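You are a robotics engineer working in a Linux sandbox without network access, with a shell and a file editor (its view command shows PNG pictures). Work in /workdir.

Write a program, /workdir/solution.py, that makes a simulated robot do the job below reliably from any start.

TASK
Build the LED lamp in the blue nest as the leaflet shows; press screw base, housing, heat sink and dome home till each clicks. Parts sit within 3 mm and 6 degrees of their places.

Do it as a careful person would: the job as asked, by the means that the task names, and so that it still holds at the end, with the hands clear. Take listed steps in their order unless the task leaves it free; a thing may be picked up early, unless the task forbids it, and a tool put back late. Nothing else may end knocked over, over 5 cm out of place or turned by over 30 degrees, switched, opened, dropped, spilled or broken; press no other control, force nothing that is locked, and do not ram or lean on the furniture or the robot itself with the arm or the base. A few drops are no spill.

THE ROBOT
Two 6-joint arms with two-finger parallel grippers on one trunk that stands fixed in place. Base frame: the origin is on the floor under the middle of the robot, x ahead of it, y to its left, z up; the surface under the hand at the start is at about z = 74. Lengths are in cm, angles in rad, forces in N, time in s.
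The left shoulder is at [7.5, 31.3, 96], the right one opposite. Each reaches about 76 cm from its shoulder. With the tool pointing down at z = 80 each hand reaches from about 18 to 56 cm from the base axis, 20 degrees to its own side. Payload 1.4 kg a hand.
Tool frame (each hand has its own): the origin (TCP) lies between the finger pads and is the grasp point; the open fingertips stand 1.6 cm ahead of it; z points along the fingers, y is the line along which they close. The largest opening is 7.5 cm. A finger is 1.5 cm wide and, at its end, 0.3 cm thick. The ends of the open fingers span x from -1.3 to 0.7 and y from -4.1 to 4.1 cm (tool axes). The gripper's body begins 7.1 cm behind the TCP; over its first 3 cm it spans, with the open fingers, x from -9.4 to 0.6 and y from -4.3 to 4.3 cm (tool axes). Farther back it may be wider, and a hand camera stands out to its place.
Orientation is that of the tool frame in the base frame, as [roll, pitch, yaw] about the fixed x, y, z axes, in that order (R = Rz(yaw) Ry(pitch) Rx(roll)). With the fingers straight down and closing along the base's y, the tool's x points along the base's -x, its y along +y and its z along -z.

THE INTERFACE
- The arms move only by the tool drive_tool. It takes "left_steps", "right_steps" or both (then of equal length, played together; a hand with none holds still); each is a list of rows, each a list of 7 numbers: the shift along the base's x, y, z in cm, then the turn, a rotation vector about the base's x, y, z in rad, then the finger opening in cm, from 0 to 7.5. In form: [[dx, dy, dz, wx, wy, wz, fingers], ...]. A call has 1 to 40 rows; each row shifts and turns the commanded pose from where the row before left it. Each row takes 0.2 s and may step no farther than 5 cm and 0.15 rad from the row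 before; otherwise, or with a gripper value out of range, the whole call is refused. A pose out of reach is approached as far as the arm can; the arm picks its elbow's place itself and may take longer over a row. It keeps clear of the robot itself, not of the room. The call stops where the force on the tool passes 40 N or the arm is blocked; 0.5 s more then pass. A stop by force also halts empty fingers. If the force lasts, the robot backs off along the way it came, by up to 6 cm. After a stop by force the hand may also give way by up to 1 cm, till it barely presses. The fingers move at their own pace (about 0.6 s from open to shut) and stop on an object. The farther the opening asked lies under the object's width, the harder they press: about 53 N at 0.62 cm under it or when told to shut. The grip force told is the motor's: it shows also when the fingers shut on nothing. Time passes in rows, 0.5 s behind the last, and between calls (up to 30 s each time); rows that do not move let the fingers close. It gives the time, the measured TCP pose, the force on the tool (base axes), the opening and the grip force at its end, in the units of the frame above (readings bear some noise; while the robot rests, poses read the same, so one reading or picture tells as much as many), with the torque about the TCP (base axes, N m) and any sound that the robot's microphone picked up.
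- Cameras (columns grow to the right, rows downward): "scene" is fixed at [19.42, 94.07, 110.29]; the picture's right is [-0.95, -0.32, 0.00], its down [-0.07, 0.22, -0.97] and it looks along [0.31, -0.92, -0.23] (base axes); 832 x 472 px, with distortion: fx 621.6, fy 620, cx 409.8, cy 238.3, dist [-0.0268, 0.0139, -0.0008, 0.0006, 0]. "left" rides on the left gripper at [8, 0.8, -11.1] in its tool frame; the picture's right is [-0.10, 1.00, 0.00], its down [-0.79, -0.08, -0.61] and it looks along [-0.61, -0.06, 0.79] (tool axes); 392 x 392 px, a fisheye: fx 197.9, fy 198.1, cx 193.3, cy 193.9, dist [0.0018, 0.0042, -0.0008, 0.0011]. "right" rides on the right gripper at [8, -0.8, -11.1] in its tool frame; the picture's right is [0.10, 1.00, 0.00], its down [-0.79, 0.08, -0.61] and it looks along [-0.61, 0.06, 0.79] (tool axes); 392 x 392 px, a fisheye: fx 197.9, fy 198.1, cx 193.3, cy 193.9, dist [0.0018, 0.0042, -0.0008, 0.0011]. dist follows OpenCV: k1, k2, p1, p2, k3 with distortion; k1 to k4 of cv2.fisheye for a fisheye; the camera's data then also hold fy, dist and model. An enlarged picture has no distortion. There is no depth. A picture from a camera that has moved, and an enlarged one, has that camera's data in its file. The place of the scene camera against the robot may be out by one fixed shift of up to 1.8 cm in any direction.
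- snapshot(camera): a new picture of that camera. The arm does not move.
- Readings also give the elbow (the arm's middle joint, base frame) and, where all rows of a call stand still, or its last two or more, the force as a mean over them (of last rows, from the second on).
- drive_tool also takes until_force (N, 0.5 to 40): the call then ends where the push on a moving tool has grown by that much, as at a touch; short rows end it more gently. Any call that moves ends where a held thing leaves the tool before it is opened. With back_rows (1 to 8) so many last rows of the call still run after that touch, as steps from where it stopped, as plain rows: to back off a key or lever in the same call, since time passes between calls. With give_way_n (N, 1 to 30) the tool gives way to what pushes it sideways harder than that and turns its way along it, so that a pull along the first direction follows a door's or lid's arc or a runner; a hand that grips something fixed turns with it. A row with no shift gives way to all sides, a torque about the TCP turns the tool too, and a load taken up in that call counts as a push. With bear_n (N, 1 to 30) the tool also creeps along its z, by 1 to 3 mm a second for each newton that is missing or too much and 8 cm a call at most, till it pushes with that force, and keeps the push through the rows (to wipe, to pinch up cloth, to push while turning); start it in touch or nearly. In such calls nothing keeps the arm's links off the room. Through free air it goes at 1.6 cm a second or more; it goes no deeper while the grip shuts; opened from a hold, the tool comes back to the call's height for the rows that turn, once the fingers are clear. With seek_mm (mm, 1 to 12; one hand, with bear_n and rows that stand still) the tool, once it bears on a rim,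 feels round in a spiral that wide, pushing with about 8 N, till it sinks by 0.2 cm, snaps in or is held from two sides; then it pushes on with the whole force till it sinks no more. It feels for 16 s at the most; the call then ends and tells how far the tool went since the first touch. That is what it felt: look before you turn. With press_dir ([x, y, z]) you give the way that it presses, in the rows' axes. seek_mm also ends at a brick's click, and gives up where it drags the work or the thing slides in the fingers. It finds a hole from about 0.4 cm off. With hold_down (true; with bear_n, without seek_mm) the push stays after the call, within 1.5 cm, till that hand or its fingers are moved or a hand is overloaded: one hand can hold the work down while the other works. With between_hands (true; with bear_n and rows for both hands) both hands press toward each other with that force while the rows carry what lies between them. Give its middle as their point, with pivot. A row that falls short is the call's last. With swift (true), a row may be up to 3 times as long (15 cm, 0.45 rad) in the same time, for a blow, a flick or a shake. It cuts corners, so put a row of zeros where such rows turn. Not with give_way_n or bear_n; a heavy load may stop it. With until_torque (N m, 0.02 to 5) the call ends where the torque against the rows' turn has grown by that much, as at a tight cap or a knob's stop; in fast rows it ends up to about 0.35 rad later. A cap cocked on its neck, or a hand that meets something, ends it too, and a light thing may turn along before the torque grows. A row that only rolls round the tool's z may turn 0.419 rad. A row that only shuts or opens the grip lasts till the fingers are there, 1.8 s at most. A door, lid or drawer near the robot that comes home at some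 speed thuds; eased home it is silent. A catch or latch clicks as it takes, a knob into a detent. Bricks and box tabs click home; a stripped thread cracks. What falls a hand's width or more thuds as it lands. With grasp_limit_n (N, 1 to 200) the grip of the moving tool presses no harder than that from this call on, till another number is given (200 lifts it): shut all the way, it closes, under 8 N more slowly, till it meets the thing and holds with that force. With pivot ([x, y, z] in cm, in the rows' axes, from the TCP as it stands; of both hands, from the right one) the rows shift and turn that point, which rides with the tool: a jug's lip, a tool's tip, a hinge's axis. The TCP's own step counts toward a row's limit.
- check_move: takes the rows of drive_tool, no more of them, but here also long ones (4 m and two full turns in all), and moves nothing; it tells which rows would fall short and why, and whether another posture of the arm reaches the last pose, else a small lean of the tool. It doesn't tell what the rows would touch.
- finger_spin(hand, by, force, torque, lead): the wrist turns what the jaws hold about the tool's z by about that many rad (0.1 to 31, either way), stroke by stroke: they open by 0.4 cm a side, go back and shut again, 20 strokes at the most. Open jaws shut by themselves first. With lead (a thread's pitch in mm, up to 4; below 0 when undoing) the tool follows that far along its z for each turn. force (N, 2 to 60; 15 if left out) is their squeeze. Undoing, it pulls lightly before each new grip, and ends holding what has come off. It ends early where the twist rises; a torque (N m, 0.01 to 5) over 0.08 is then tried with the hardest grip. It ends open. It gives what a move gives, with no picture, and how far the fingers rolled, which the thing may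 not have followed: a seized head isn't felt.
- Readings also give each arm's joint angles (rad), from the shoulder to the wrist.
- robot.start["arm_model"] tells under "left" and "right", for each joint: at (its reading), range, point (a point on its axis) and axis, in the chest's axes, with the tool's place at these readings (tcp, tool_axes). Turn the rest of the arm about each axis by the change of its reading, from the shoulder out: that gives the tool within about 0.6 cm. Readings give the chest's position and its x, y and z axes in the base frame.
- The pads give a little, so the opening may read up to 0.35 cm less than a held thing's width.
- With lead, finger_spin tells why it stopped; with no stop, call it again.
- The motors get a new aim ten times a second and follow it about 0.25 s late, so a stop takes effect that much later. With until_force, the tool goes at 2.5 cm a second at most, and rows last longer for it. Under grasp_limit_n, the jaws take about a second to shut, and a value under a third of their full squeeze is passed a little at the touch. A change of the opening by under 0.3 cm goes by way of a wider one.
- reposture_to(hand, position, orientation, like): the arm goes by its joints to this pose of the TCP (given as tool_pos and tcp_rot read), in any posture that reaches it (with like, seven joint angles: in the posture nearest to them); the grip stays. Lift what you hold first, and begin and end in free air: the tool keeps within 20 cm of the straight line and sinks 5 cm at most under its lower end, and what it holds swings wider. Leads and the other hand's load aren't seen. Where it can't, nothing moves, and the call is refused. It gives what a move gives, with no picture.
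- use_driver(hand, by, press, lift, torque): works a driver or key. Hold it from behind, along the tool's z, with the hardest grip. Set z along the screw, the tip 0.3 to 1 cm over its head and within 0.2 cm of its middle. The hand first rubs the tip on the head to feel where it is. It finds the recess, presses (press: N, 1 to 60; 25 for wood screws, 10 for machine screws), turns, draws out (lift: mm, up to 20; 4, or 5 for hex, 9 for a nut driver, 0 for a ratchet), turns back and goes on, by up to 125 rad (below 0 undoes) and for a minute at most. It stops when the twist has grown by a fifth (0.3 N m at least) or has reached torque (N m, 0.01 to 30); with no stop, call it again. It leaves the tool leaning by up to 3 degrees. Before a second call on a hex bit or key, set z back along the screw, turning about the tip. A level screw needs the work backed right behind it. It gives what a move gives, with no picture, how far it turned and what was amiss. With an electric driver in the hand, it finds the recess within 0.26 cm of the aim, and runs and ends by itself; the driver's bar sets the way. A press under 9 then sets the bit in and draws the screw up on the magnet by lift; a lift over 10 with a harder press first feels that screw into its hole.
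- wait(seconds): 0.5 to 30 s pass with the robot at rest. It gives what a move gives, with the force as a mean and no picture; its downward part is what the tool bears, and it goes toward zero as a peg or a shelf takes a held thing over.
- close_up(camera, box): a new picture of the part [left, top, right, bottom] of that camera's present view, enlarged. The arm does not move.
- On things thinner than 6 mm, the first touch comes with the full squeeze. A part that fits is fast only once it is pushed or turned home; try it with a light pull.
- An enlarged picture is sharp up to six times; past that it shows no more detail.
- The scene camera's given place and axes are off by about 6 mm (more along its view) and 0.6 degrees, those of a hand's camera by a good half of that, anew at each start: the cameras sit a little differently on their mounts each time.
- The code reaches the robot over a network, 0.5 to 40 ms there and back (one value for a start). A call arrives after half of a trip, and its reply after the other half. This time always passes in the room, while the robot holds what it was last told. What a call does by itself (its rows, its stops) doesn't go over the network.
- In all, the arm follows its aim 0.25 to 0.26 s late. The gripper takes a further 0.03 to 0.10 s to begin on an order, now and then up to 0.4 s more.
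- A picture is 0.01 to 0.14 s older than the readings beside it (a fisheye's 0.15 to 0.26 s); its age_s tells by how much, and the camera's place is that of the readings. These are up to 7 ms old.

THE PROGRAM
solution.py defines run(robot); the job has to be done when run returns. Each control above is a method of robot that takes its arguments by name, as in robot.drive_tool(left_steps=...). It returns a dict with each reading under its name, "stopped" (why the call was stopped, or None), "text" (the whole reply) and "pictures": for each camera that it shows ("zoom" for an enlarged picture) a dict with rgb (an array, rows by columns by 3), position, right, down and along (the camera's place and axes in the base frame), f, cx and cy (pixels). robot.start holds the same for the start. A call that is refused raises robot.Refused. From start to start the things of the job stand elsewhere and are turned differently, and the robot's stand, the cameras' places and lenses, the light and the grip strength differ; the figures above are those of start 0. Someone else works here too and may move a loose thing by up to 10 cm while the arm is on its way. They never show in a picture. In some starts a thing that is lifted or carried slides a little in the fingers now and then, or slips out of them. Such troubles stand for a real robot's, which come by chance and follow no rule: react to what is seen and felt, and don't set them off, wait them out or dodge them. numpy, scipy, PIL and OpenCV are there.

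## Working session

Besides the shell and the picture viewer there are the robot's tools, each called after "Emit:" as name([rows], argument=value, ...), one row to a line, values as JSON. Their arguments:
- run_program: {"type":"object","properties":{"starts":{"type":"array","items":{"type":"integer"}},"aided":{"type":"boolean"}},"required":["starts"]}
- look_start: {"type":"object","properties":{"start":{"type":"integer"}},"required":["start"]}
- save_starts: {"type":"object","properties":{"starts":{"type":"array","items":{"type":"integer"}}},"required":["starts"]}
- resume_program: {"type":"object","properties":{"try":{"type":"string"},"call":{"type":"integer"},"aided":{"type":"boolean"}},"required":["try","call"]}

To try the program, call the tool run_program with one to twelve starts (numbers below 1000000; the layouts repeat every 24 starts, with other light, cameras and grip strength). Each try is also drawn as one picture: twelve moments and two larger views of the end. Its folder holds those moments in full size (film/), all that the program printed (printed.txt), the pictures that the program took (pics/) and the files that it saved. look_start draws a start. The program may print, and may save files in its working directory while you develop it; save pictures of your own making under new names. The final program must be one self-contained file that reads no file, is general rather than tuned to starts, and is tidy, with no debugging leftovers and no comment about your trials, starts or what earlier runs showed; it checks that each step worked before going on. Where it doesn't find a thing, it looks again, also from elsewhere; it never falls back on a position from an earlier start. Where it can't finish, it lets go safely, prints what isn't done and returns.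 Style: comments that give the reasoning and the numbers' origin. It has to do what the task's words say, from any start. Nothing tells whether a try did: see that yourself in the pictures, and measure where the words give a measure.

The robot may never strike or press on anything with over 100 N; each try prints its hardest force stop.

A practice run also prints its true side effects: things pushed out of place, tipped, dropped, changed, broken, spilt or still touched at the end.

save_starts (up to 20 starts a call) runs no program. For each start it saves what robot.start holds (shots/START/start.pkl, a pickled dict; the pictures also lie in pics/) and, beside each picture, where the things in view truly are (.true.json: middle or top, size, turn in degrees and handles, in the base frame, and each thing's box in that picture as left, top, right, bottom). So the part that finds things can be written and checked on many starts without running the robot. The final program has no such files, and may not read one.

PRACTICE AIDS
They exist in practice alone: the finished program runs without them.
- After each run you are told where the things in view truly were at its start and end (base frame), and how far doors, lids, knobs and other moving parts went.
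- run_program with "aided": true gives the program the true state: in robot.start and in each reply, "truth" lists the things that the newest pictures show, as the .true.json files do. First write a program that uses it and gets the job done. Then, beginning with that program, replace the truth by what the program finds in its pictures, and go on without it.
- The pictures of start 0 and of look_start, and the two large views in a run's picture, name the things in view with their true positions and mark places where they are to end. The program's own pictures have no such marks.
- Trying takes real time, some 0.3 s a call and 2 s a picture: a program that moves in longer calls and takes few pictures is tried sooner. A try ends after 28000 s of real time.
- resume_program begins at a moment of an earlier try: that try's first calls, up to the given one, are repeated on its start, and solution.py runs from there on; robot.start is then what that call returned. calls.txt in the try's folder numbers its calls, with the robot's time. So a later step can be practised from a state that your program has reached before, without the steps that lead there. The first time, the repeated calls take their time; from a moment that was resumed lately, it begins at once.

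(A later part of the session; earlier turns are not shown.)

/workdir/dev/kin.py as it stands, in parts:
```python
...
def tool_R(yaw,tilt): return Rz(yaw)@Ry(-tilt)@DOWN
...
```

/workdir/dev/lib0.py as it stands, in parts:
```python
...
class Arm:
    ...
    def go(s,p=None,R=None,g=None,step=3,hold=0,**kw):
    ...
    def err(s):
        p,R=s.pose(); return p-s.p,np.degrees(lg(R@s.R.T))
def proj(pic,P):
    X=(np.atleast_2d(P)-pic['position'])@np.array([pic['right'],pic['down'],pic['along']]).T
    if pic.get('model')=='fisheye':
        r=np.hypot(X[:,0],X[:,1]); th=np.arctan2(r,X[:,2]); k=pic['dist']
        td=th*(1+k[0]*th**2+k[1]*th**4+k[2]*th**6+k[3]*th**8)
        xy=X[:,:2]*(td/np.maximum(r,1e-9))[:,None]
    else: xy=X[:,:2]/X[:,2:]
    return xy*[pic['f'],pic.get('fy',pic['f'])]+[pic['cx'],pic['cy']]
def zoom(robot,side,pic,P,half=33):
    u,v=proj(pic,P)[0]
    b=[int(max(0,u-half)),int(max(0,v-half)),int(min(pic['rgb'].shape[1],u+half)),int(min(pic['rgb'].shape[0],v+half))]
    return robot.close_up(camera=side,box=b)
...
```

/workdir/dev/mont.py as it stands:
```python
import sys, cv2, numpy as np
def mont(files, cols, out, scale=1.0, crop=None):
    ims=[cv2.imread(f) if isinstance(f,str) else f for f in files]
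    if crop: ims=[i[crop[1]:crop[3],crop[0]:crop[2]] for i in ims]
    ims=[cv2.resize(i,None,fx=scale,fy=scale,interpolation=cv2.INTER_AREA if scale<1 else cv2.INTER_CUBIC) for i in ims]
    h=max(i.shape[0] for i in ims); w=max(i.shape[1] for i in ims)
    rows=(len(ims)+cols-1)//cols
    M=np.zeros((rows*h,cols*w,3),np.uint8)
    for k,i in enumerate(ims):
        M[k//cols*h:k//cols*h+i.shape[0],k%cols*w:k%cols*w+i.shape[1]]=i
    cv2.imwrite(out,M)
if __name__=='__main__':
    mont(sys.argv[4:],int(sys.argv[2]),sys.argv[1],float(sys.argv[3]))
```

View /tmp/m.png

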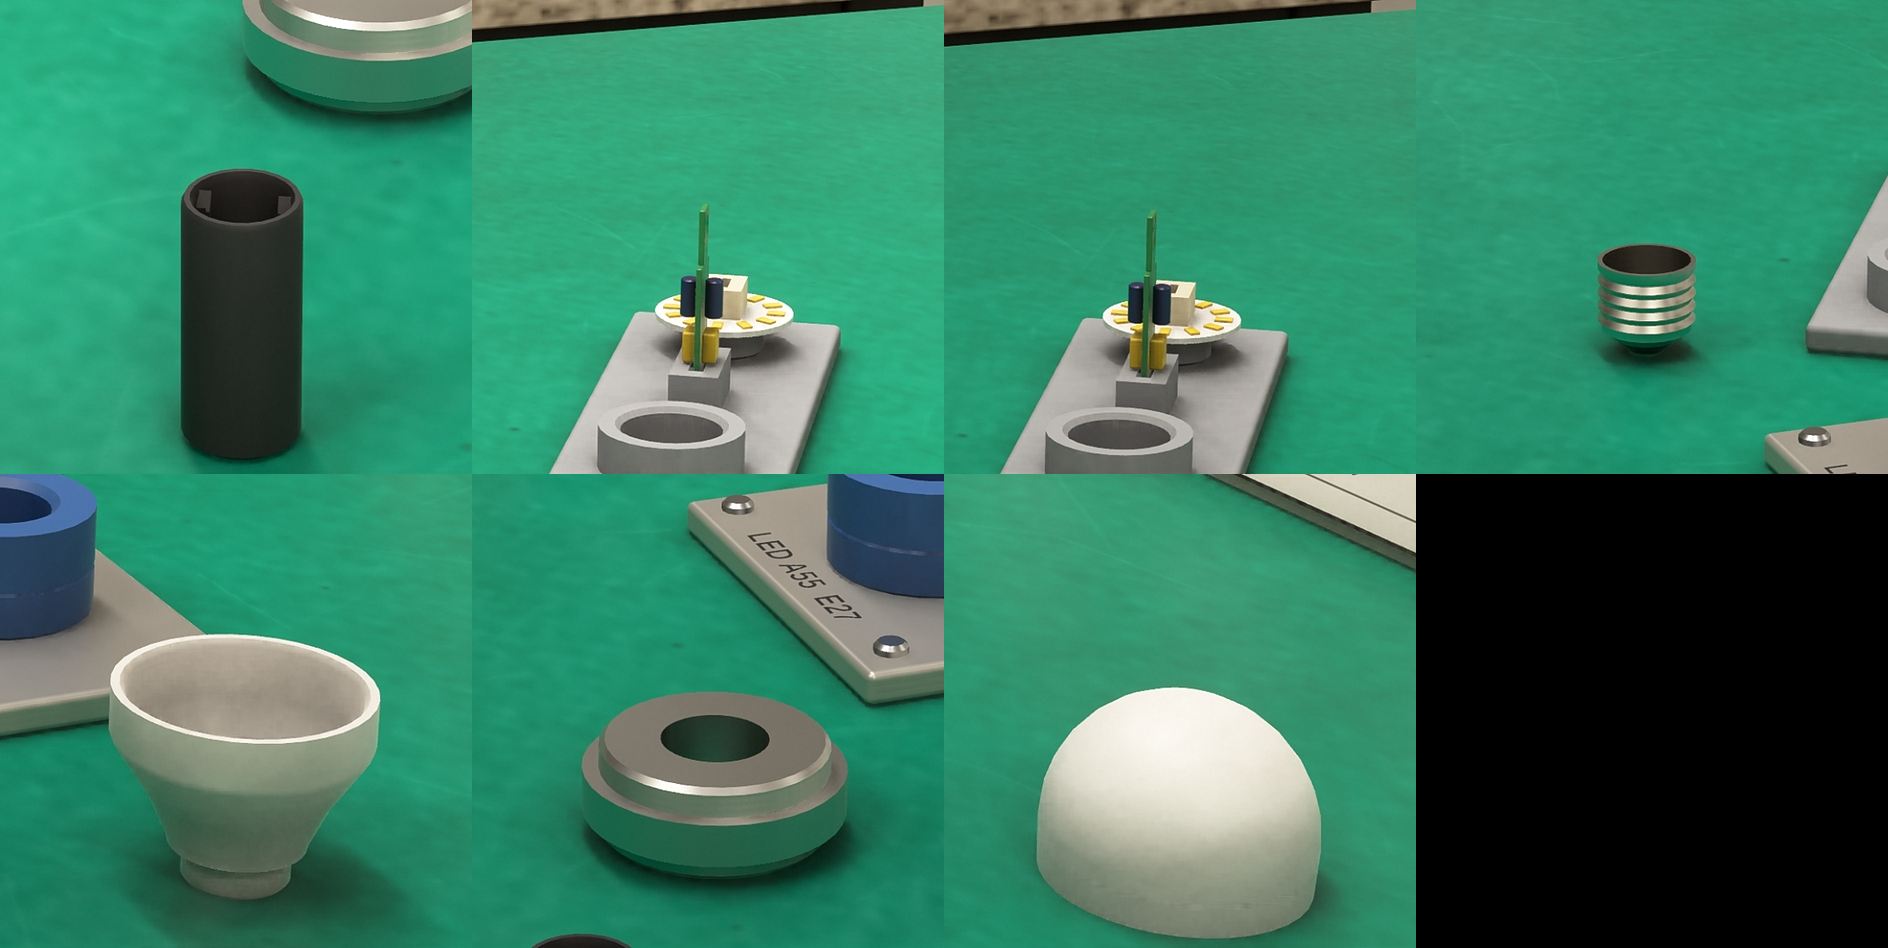

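View /tmp/m2.png

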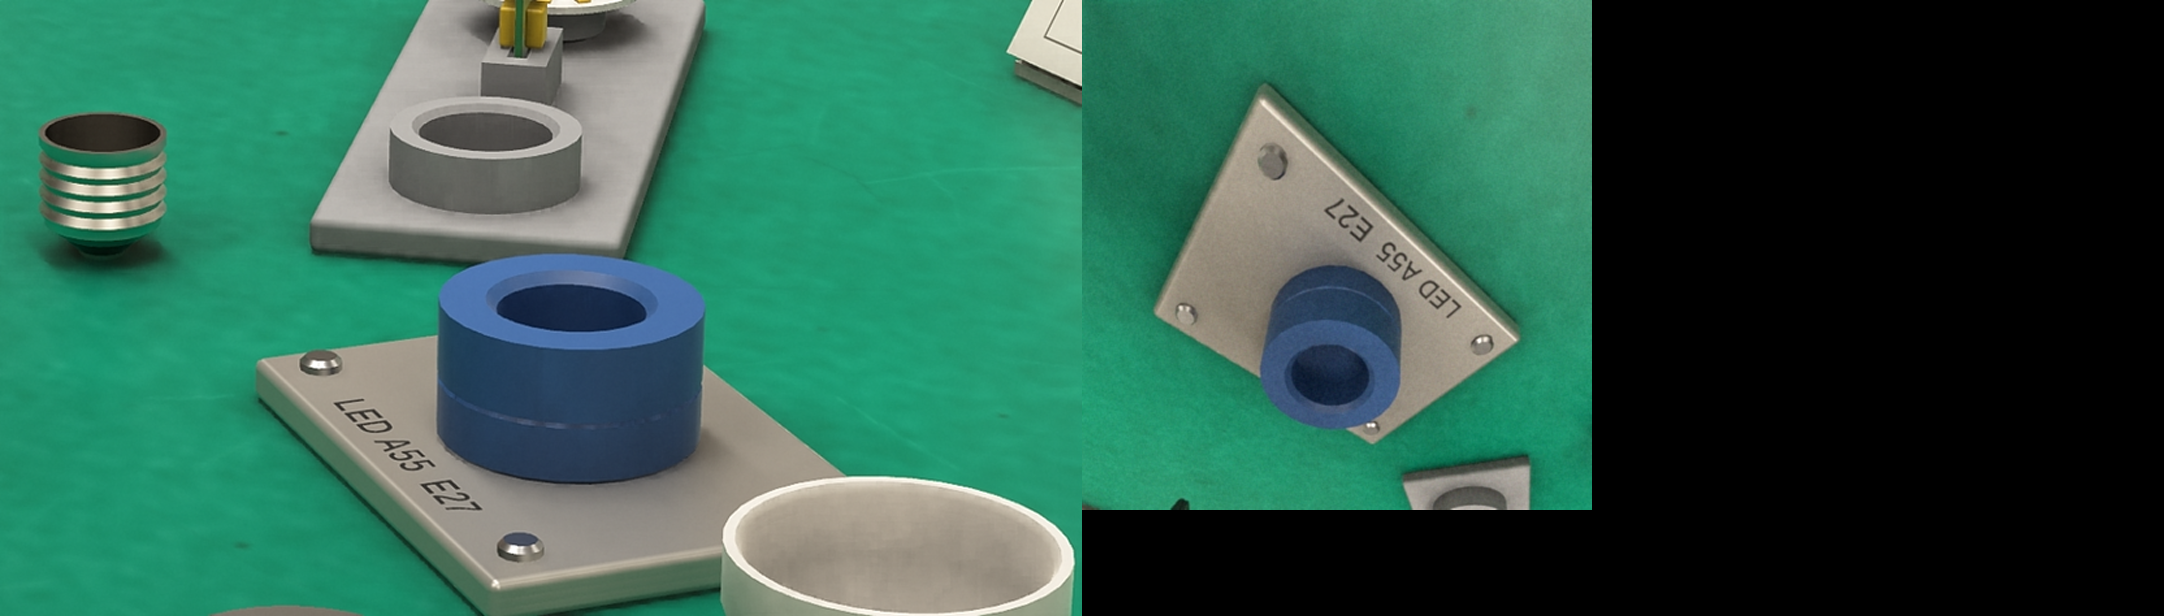

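```bash
cd /workdir; cat > dev/vis.py <<'EOF'
import cv2
import numpy as np
from scipy.spatial.transform import Rotation

# ---------------------------------------------------------------- poses (4 x 4, cm)

UP = np.array([0.0, 0.0, 1.0])


def turn(vector):
    return Rotation.from_rotvec(np.asarray(vector, float)).as_matrix()


def turn_vector(matrix):
    return Rotation.from_matrix(matrix).as_rotvec()


def pose(place=(0, 0, 0), axes=None):
    T = np.eye(4)
    T[:3, 3] = place
    if axes is not None:
        T[:3, :3] = axes
    return T


def inverse(T):
    return pose(-T[:3, :3].T @ T[:3, 3], T[:3, :3].T)


def apply(T, points):
    return np.asarray(points, float) @ T[:3, :3].T + T[:3, 3]


def unit(v):
    v = np.asarray(v, float)
    return v / np.maximum(np.linalg.norm(v, axis=-1, keepdims=True), 1e-12)


def difference(A, B):
    """Shift and rotation vector, in the outer frame, that lead from pose B to pose A."""
    return np.r_[A[:3, 3] - B[:3, 3], turn_vector(A[:3, :3] @ B[:3, :3].T)]


def moved(T, step):
    return pose(T[:3, 3] + step[:3], turn(step[3:]) @ T[:3, :3])


# ---------------------------------------------------------------- solids


class Lathe:
    """A solid of revolution. Profile rows are (radius, height, whether an edge shows there)."""

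    def __init__(self, profile, at=(0, 0, 0), outline=True, count=48):
        self.profile = np.array(profile, float)
        self.at = np.array(at, float)
        self.outline = outline
        self.count = count
        self.per_side = np.ceil(np.abs(np.diff(self.profile[:, 1])) / 0.2 - 0.3).astype(int)

    def edges(self, eye):
        """Points and tangents of its sharp rims and of its outline as seen from eye."""
        eye = eye - self.at
        a = np.arange(self.count) * 2 * np.pi / self.count
        ring = np.c_[np.cos(a), np.sin(a), 0 * a]
        rims = self.profile[self.profile[:, 2] > 0]
        points = [r * ring + z * UP for r, z, _ in rims]
        tangents = [np.c_[-ring[:, 1], ring[:, 0], 0 * a]] * len(rims)
        if self.outline and self.per_side.sum():
            k = np.repeat(np.arange(len(self.per_side)), self.per_side)
            s = np.concatenate([(np.arange(n) + 0.5) / n for n in self.per_side if n])
            dr, dz = (self.profile[k + 1] - self.profile[k])[:, :2].T
            r, z = self.profile[k, 0] + s * dr, self.profile[k, 1] + s * dz
            # The outline lies where the surface normal is square to the line of sight.
            cosine = (r + dr / dz * (eye[2] - z)) / max(np.hypot(eye[0], eye[1]), 1e-6)
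            half = np.where(np.abs(cosine) < 0.95, np.arccos(np.clip(cosine, -1, 1)), np.nan)
            for b in np.arctan2(eye[1], eye[0]) + np.array([half, -half]):
                points.append(np.c_[r * np.cos(b), r * np.sin(b), z])
                tangents.append(unit(np.c_[dr * np.cos(b), dr * np.sin(b), dz]))
        if not points:
            return np.zeros((0, 3)), np.zeros((0, 3))
        return np.vstack(points) + self.at, np.vstack(tangents)

    def depth(self, eye, rays):
        """Distance along each unit ray to the first hit, or infinity."""
        o = eye - self.at
        result = np.full(len(rays), np.inf)
        size = np.hypot(self.profile[:, 0], self.profile[:, 1]).max()
        near = o @ o - (rays @ o) ** 2 < size ** 2
        d = rays[near]
        r0, z0 = self.profile[:-1, 0, None], self.profile[:-1, 1, None]
        dr, dz = np.diff(self.profile[:, 0])[:, None], np.diff(self.profile[:, 1])[:, None]
        dz = np.where(np.abs(dz) < 1e-3, 1e-3, dz)
        # Each profile segment is a cone: dz * radius = u + v * distance.
        u, v = r0 * dz + dr * (o[2] - z0), dr * d[:, 2]
        a = dz ** 2 * (d[:, 0] ** 2 + d[:, 1] ** 2) - v ** 2
        b = dz ** 2 * (d[:, :2] @ o[:2]) - u * v
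        c = dz ** 2 * (o[:2] @ o[:2]) - u ** 2
        with np.errstate(invalid="ignore", divide="ignore"):
            root = np.sqrt(b * b - a * c)
            t = np.array([(-b - root) / a, (-b + root) / a])
            s = (o[2] + t * d[:, 2] - z0) / dz
            result[near] = np.where((s >= 0) & (s <= 1) & (t > 0), t, np.inf).min(axis=(0, 1))
        return result


class Block:
    """A box between two corners. With show=False it only hides what lies behind it."""

    def __init__(self, low, high, show=True, spacing=0.15):
        self.low, self.high = np.array(low, float), np.array(high, float)
        self.counts = (((self.high - self.low) / spacing).astype(int) * show).tolist()

    def edges(self, eye):
        points, tangents = [np.zeros((0, 3))], [np.zeros((0, 3))]
        for axis, n in enumerate(self.counts):
            for corner in ((0, 0), (0, 1), (1, 0), (1, 1)) if n > 1 else ():
                share = np.tile(np.insert(np.array(corner, float), axis, 0), (n, 1))
                share[:, axis] = (np.arange(n) + 1) / (n + 1)
                points.append(self.low + share * (self.high - self.low))
                tangents.append(np.tile(np.eye(3)[axis], (n, 1)))
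        return np.vstack(points), np.vstack(tangents)

    def depth(self, eye, rays):
        with np.errstate(invalid="ignore", divide="ignore"):
            a, b = (self.low - eye) / rays, (self.high - eye) / rays
            enter, leave = np.minimum(a, b).max(axis=1), np.maximum(a, b).min(axis=1)
            return np.where((enter < leave) & (enter > 0), enter, np.inf)


class Slab(Block):
    """A plate with rounded edges: only its outline is sharp in a picture."""

    def __init__(self, low, high, radius):
        super().__init__(np.array(low) + 0.4 * radius, np.array(high) - 0.4 * radius)
        self.core = Block(np.array(low) + radius, np.array(high) - radius, spacing=0.35)
        self.radius = radius

    def edges(self, eye):
        points, tangents = self.core.edges(eye)
        outward = np.sign(points - (self.low + self.high) / 2) * (1 - tangents)
        normal = unit(np.cross(tangents, points - eye))
        normal *= np.sign(np.sum(normal * outward, axis=1))[:, None]
        points = points + self.radius * normal
        points[(normal * outward < -1e-9).any(axis=1)] = np.nan
        return points, tangents


# ---------------------------------------------------------------- pictures and fitting


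class Node:
    """A pose to be fitted: a camera, or a thing made of solids.

    shift (cm) and tilt (rad) say how far it may lie from the first guess, as one
    number or one for each axis; with no shift the pose is taken as known.
    """

    def __init__(self, T, solids=(), shift=0.0, tilt=0.0, show=True):
        self.T, self.guess = T.copy(), T.copy()
        self.solids, self.show = solids, show
        self.spread = np.r_[np.ones(3) * shift, np.ones(3) * tilt] + 1e-6
        self.free = np.any(shift)
        self.seen = self.matched = 0
        self.error = self.spread

    @property
    def quality(self):
        """The share of its visible edge points that the pictures bear out."""
        return self.matched / max(self.seen, 20)

    def depth(self, eye, rays):
        eye, rays = apply(inverse(self.T), eye), rays @ self.T[:3, :3]
        return np.min([solid.depth(eye, rays) for solid in self.solids], axis=0)


class View:
    """One picture with its lens, and the camera's pose as the robot reads it."""

    def __init__(self, picture):
        self.rgb = np.asarray(picture["rgb"], np.float32)
        self.size = np.array(self.rgb.shape[1::-1])
        self.focal = np.array([picture["f"], picture.get("fy", picture["f"])], float)
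        self.middle = np.array([picture["cx"], picture["cy"]], float)
        self.fisheye = picture["dist"] if picture.get("model") == "fisheye" else None
        axes = np.array([picture["right"], picture["down"], picture["along"]], float).T
        self.read = pose(picture["position"], Rotation.from_matrix(axes).as_matrix())

    def _bend(self, angle):
        return 1 + sum(k * angle ** (2 * i + 2) for i, k in enumerate(self.fisheye))

    def pixels(self, points):
        """Where points, given in the camera's frame, lie in the picture."""
        if self.fisheye is None:
            flat = points[..., :2] / np.maximum(points[..., 2:], 1e-3)
        else:
            r = np.maximum(np.linalg.norm(points[..., :2], axis=-1, keepdims=True), 1e-9)
            angle = np.arctan2(r, points[..., 2:])
            flat = points[..., :2] / r * angle * self._bend(angle)
        return flat * self.focal + self.middle

    def rays(self, pixels):
        flat = (np.asarray(pixels, float) - self.middle) / self.focal
        if self.fisheye is None:
            return unit(np.concatenate([flat, np.ones_like(flat[..., :1])], axis=-1))
        r = angle = np.maximum(np.linalg.norm(flat, axis=-1, keepdims=True), 1e-9)
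        for _ in range(3):
            angle = r / self._bend(angle)
        return np.concatenate([flat / r * np.sin(angle), np.cos(angle)], axis=-1)

    def holds(self, pixels, margin=3):
        inside = ((pixels > margin) & (pixels < self.size - 1 - margin)).all(axis=-1)
        if self.fisheye is not None:  # the lit disc ends 1.07 rad off the axis
            inside &= np.linalg.norm((pixels - self.middle) / self.focal, axis=-1) < 1.04
        return inside

    def colours(self, pixels, image=None):
        grid = np.asarray(pixels, np.float32)
        flat = grid.reshape(len(grid), -1, 2)
        image = self.rgb if image is None else image
        values = cv2.remap(image, flat, None, cv2.INTER_LINEAR, borderMode=cv2.BORDER_REPLICATE)
        return values.reshape(grid.shape[:-1] + image.shape[2:])


def visible_edges(view, camera, thing, things):
    """The thing's edge points in sight: index, place, pixel and the edge's normal there."""
    eye, back = camera[:3, 3], inverse(camera)
    own_eye = apply(inverse(thing.T), eye)
    found = [solid.edges(own_eye) for solid in thing.solids]
    points = apply(thing.T, np.vstack([f[0] for f in found]))
    tangents = np.vstack([f[1] for f in found]) @ thing.T[:3, :3].T
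    index = np.flatnonzero(view.holds(view.pixels(apply(back, points))))
    for other in things:
        sight = points[index] - eye
        far = np.linalg.norm(sight, axis=1)
        index = index[other.depth(eye, sight / far[:, None]) > far - 0.04]
    points, tangents = points[index], tangents[index]
    pixels = view.pixels(apply(back, points))
    along = unit(view.pixels(apply(back, points + 0.01 * tangents)) - pixels)
    return index, points, pixels, np.c_[-along[:, 1], along[:, 0]]


def find_steps(view, pixels, normals, reach):
    """Colour steps across each edge point: their offsets (px) and how clear they are (0 to 1)."""
    offsets = np.arange(-reach - 3.0, reach + 4)
    along = np.c_[normals[:, 1], -normals[:, 0]]
    # Averaging along the edge takes the grain out without blurring the step.
    sideways = np.linspace(-3, 3, 5) if view.fisheye is None else np.linspace(-1, 1, 3)
    grid = (pixels[:, None, None] + offsets[None, :, None, None] * normals[:, None, None]
            + sideways[None, None, :, None] * along[:, None, None])
    line = view.colours(grid).mean(axis=2)
    slope = 0.7 * (line[:, 3:-1] - line[:, 1:-3]) + 0.3 * (line[:, 4:] - line[:, :-4])
    slope = np.linalg.norm(slope, axis=2)
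    before, at, after = slope[:, :-2], slope[:, 1:-1], slope[:, 2:]
    peak = (at > before) & (at >= after)
    place = offsets[3:-3] + np.where(
        peak, 0.5 * (after - before) / np.maximum(2 * at - before - after, 1e-6), 0)
    clear = np.maximum(at - 6, 0)  # grain alone gives steps of up to about 6 grey levels
    return place, np.where(peak, clear / (clear + 15), 0)


def match_edges(view, pixels, normals, width):
    """For each edge point, the offset of the likeliest step within about width px, and its weight."""
    place, clear = find_steps(view, pixels, normals, int(2.5 * width + 1))
    score = clear * np.exp(-0.5 * (place / width) ** 2)
    best = score.argmax(axis=1)
    rows = np.arange(len(best))
    score, total = score[rows, best], score.sum(axis=1)
    return place[rows, best], score * score / (total + 0.05), clear[rows, best]


def fit(shots, things, start=0.3):
    """Move the free cameras and things until their edges lie on the pictures' edges.

    shots are (view, camera) pairs. Edges are first sought about start cm from where
    they are expected, then in an ever narrower band, down to about a pixel.
    """
    cameras = list({id(camera): camera for _, camera in shots}.values())
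    free = [node for node in cameras + list(things) if node.free]
    slot = {id(node): slice(6 * i, 6 * i + 6) for i, node in enumerate(free)}
    prior = np.concatenate([node.spread for node in free]) ** -2
    rounds = int(np.log(start / 0.012) / np.log(1.45)) + 3
    for band in start / 1.45 ** np.maximum(np.arange(rounds) - 1, 0):
        normal_matrix = np.diag(prior)
        pull = prior * np.concatenate([difference(node.guess, node.T) for node in free])
        for node in cameras + list(things):
            node.seen = node.matched = 0
        for view, camera in shots:
            back = inverse(camera.T)
            for thing in things:
                if not thing.show or not (thing.free or camera.free):
                    continue
                _, points, pixels, normals = visible_edges(view, camera.T, thing, things)
                if len(points) < 3:
                    continue
                # Pixels that an edge moves along its normal for each cm along x, y and z.
                nudged = view.pixels(apply(back, points[:, None] + 0.01 * np.eye(3)))
                gain = np.einsum("nij,nj->ni", nudged - pixels[:, None], normals) / 0.01
                scale = np.median(np.linalg.norm(gain, axis=1))
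                width = max(band * scale, 1.2 if view.fisheye is None else 0.8)
                offset, weight, clear = match_edges(view, pixels, normals, width)
                rows = np.zeros((len(points), len(prior)))
                for node, sign in ((thing, 1), (camera, -1)):
                    node.seen += len(points)
                    node.matched += int(np.sum((np.abs(offset) < width) & (clear > 0.15)))
                    if node.free:
                        lever = points - node.T[:3, 3]
                        rows[:, slot[id(node)]] = sign * np.c_[gain, np.cross(lever, gain)]
                weight = weight / width ** 2
                normal_matrix += rows.T @ (rows * weight[:, None])
                pull += rows.T @ (weight * offset)
        covariance = np.linalg.inv(normal_matrix)
        step = covariance @ pull
        for node in free:
            node.T = moved(node.T, step[slot[id(node)]])
            node.error = np.sqrt(np.diag(covariance))[slot[id(node)]]
EOF
cat > dev/tools.py <<'EOF'
import json, glob, pickle, os, sys
from vis import *
from mont import mont
np.set_printoptions(precision=2,suppress=True,linewidth=200)
def load(f):
    d=json.load(open(f[:-4]+'.json')); d['rgb']=cv2.imread(f)[:,:,::-1]
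    return View(d)
def overlay(view,cam,things,scale=2,gain=1):
    im=cv2.resize(np.clip(255*(view.rgb[:,:,::-1]/255)**(1/gain),0,255).astype(np.uint8),None,fx=scale,fy=scale,interpolation=cv2.INTER_CUBIC)
    cam=getattr(cam,'T',cam) if not isinstance(cam,np.ndarray) else cam
    for t in things:
        if not t.show: continue
        _,P,px,n=visible_edges(view,cam,t,things)
        if len(P)<3: continue
        off,w,cl=match_edges(view,px,n,1.2)
        for p,o,c in zip(px,off,cl):
            ok=abs(o)<1.2 and c>.15
            cv2.circle(im,tuple(np.round(((p+.5)*scale-.5)*16).astype(int)),int(10*scale),(0,255,255) if ok else (0,0,255),-1,cv2.LINE_AA,4)
    return im
def ground(view,px,z,cam=None):
    cam=view.read if cam is None else cam
    d=view.rays(np.array(px,float))@cam[:3,:3].T
    return cam[:3,3]+d*((z-cam[2,3])/d[...,2:])
EOF
cat > solution.py <<'EOF'
import sys, os; sys.path.insert(0,'/workdir/dev')
from lib0 import *
def run(robot):
    T={t['name']:np.array(t['centre']) for t in robot.start['truth']}
    T['nest']=np.array([45.5,-4.0,75.5])
    half={'nest':7,'driver sleeve':3,'driver board':3.5,'diode board':3,'screw base':2.4,'lamp housing':3.8,'heat sink':3.6,'diffuser dome':3.7,'parts holder':9}
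    log=[]
    for side,plan in (('right',[(40,-12,92,30,0),(42,-8,88,35,20),(45,-5,85,35,35),(44,-8,84,0,35),(44,-8,85,75,30),(50,-19,82,-10,40),(40,-16,82,50,45),(47,-18,82,30,45),(32,-26,82,10,35),(33,-26,84,-30,15),(50,-20,86,80,0),(44,-4,88,-50,0)]),
                      ('left',[(44,12,90,-25,0),(50,12,85,-25,15),(53,13,84,-25,35),(55,15,83.5,0,45),(54,14,84,-60,40),(43,8,81,-30,40),(44,8,82,-60,15),(53,13,84,-100,0),(45,-2,85,-40,30),(53,14,84,60,0)])):
        A=Arm(robot,side); home=(A.p,A.R)
        for x,y,z,yaw,tilt in plan:
            A.go(A.p*[1,1,0]+[0,0,max(A.p[2],86)])
            A.go([x,y,max(z,86)],tool_R(np.radians(yaw),np.radians(tilt)))
            r=A.go([x,y,z],hold=2)
            print(side,A.err())
            pic=robot.snapshot(camera=side)['pictures'][side]
            Z={}
            for n,h in half.items():
                d=np.linalg.norm(T[n]-pic['position']); uv=proj(pic,T[n])[0]
                if d<(28 if n=='nest' else 21) and np.linalg.norm(uv-195)<150 and uv[1]<230:
                    try: Z[n]=zoom(robot,side,pic,T[n],max(30,198*h/d))['pictures']['zoom']
                    except robot.Refused as e: print(e)
            log.append((side,r,pic,Z))
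        A.go(A.p*[1,1,0]+[-4,0,88]); A.go(*home)
        for g in (7.5,4,2,0):
            r=A.go(g=g,hold=5); pic=robot.snapshot(camera=side)['pictures'][side]
            Z={'fingers':robot.close_up(camera=side,box=[120,120,270,270])['pictures']['zoom']}
            print(g,r[side+'_opening'])
            log.append((side,r,pic,Z))
    pickle.dump((robot.start,T,log),open('log.pkl','wb'))
EOF
```

```text
(no output)
```

Emit:
run_program(starts=[3], aided=true)

```text
start 3: the program ran to its end; ended at 114 s after 151 calls; force stops 0; side effects: none; picture: runs/005_start3/film.png
truly, at the start (base frame, cm): driver sleeve middle [29.4, -26.7, 76.2], turned 151.0 degrees; driver board middle [53.2, 12.6, 77.7], turned -123.0 degrees; diode board middle [56.0, 17.0, 76.3], turned -123.0 degrees; screw base middle [42.0, 8.7, 75.3], turned 168.0 degrees; lamp housing middle [45.4, -18.2, 76.1], turned 97.0 degrees; heat sink middle [36.6, -14.7, 75.0], turned 82.0 degrees; diffuser dome middle [53.7, -23.1, 75.9], turned 177.0 degrees; parts holder middle [53.2, 12.6, 75.0], turned -123.0 degrees
truly, at the end (base frame, cm): driver sleeve middle [29.4, -26.7, 76.2], turned 151.0 degrees; driver board middle [53.2, 12.6, 77.7], turned -123.0 degrees; diode board middle [56.0, 17.0, 76.3], turned -123.0 degrees; screw base middle [42.0, 8.7, 75.3], turned 168.0 degrees; lamp housing middle [45.4, -18.2, 76.1], turned 97.0 degrees; heat sink middle [36.6, -14.7, 75.0], turned 82.0 degrees; diffuser dome middle [53.7, -23.1, 75.9], turned 177.0 degrees; parts holder middle [53.2, 12.6, 75.0], turned -123.0 degrees
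right (array([-0.22, -0.03,  0.21]), array([ 0.26, -0.05, -0.17]))
right (array([-0.01, -0.07, -0.07]), array([-0.4 ,  0.42, -0.45]))
right (array([ 0.14, -0.08,  0.53]), array([-0.11, -0.3 , -0.14]))
right (array([ 0.02, -0.07,  0.06]), array([ 0.31, -0.12,  0.31]))
right (array([ 0.05, -0.07,  0.4 ]), array([-0.03, -0.43, -0.27]))
right (array([-0.07,  0.04,  0.3 ]), array([ 0.14, -0.13,  0.53]))
right (array([-0.11,  0.03,  0.11]), array([-0.15,  0.04, -0.3 ]))
right (array([0.04, 0.07, 0.32]), array([ 0.1 , -0.05,  0.35]))
right (array([ 0.  ,  0.07, -0.08]), array([ 0.19, -0.09,  0.52]))
right (array([-0.15, -0.09,  0.23]), array([ 0.31, -0.19,  0.21]))
right (array([ 0.06, -0.04,  0.08]), array([-0.08, -0.43, -0.38]))
right (array([-0.1 , -0.23, -0.15]), array([-0.21,  0.61,  0.06]))
7.5 7.49
4 3.99
2 2.01
0 0.0
left (array([-0.05,  0.14,  0.12]), array([ 0.07, -0.35,  0.1 ]))
left (array([0.12, 0.13, 0.33]), array([ 0.23, -0.25,  0.01]))
left (array([ 0.15, -0.23,  0.65]), array([-0.15, -0.38,  0.4 ]))
left (array([0.18, 0.09, 0.57]), array([-0.35, -0.09, -0.03]))
left (array([ 0.09, -0.12,  0.24]), array([ 0.13, -0.21,  0.41]))
left (array([-0.22, -0.04,  0.4 ]), array([-0.08, -0.28, -0.17]))
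left (array([0.23, 0.  , 0.48]), array([-0.01, -0.24,  0.15]))
left (array([-0.16, -0.13,  0.42]), array([-0.41, -0.02,  0.1 ]))
left (array([ 0.25, -0.09,  0.31]), array([-0.34, -0.12, -0.02]))
left (array([-0.27,  0.02,  0.02]), array([ 0.26,  0.22, -0.09]))
7.5 7.49
4 3.99
2 2.01
0 0.0
```

```bash
cd /workdir/dev; python3 - <<'EOF'
from tools import *
st,T,log=pickle.load(open('../runs/005_start3/log.pkl','rb'))
ims=[]
for i,(side,r,pic,Z) in enumerate(log):
    for n,z in Z.items():
        im=z['rgb'][:,:,::-1].copy(); cv2.putText(im,f'{i} {n}',(5,25),0,.9,(0,0,255),2); ims.append(im)
print(len(ims))
mont(ims,10,'/tmp/m.png',.5)
mont([log[i][2]['rgb'][:,:,::-1] for i in (12,15,26)]+[log[i][3]['fingers']['rgb'][:,:,::-1] for i in (12,15,26)],3,'/tmp/m2.png',1.3)
EOF
```

```text
43
```

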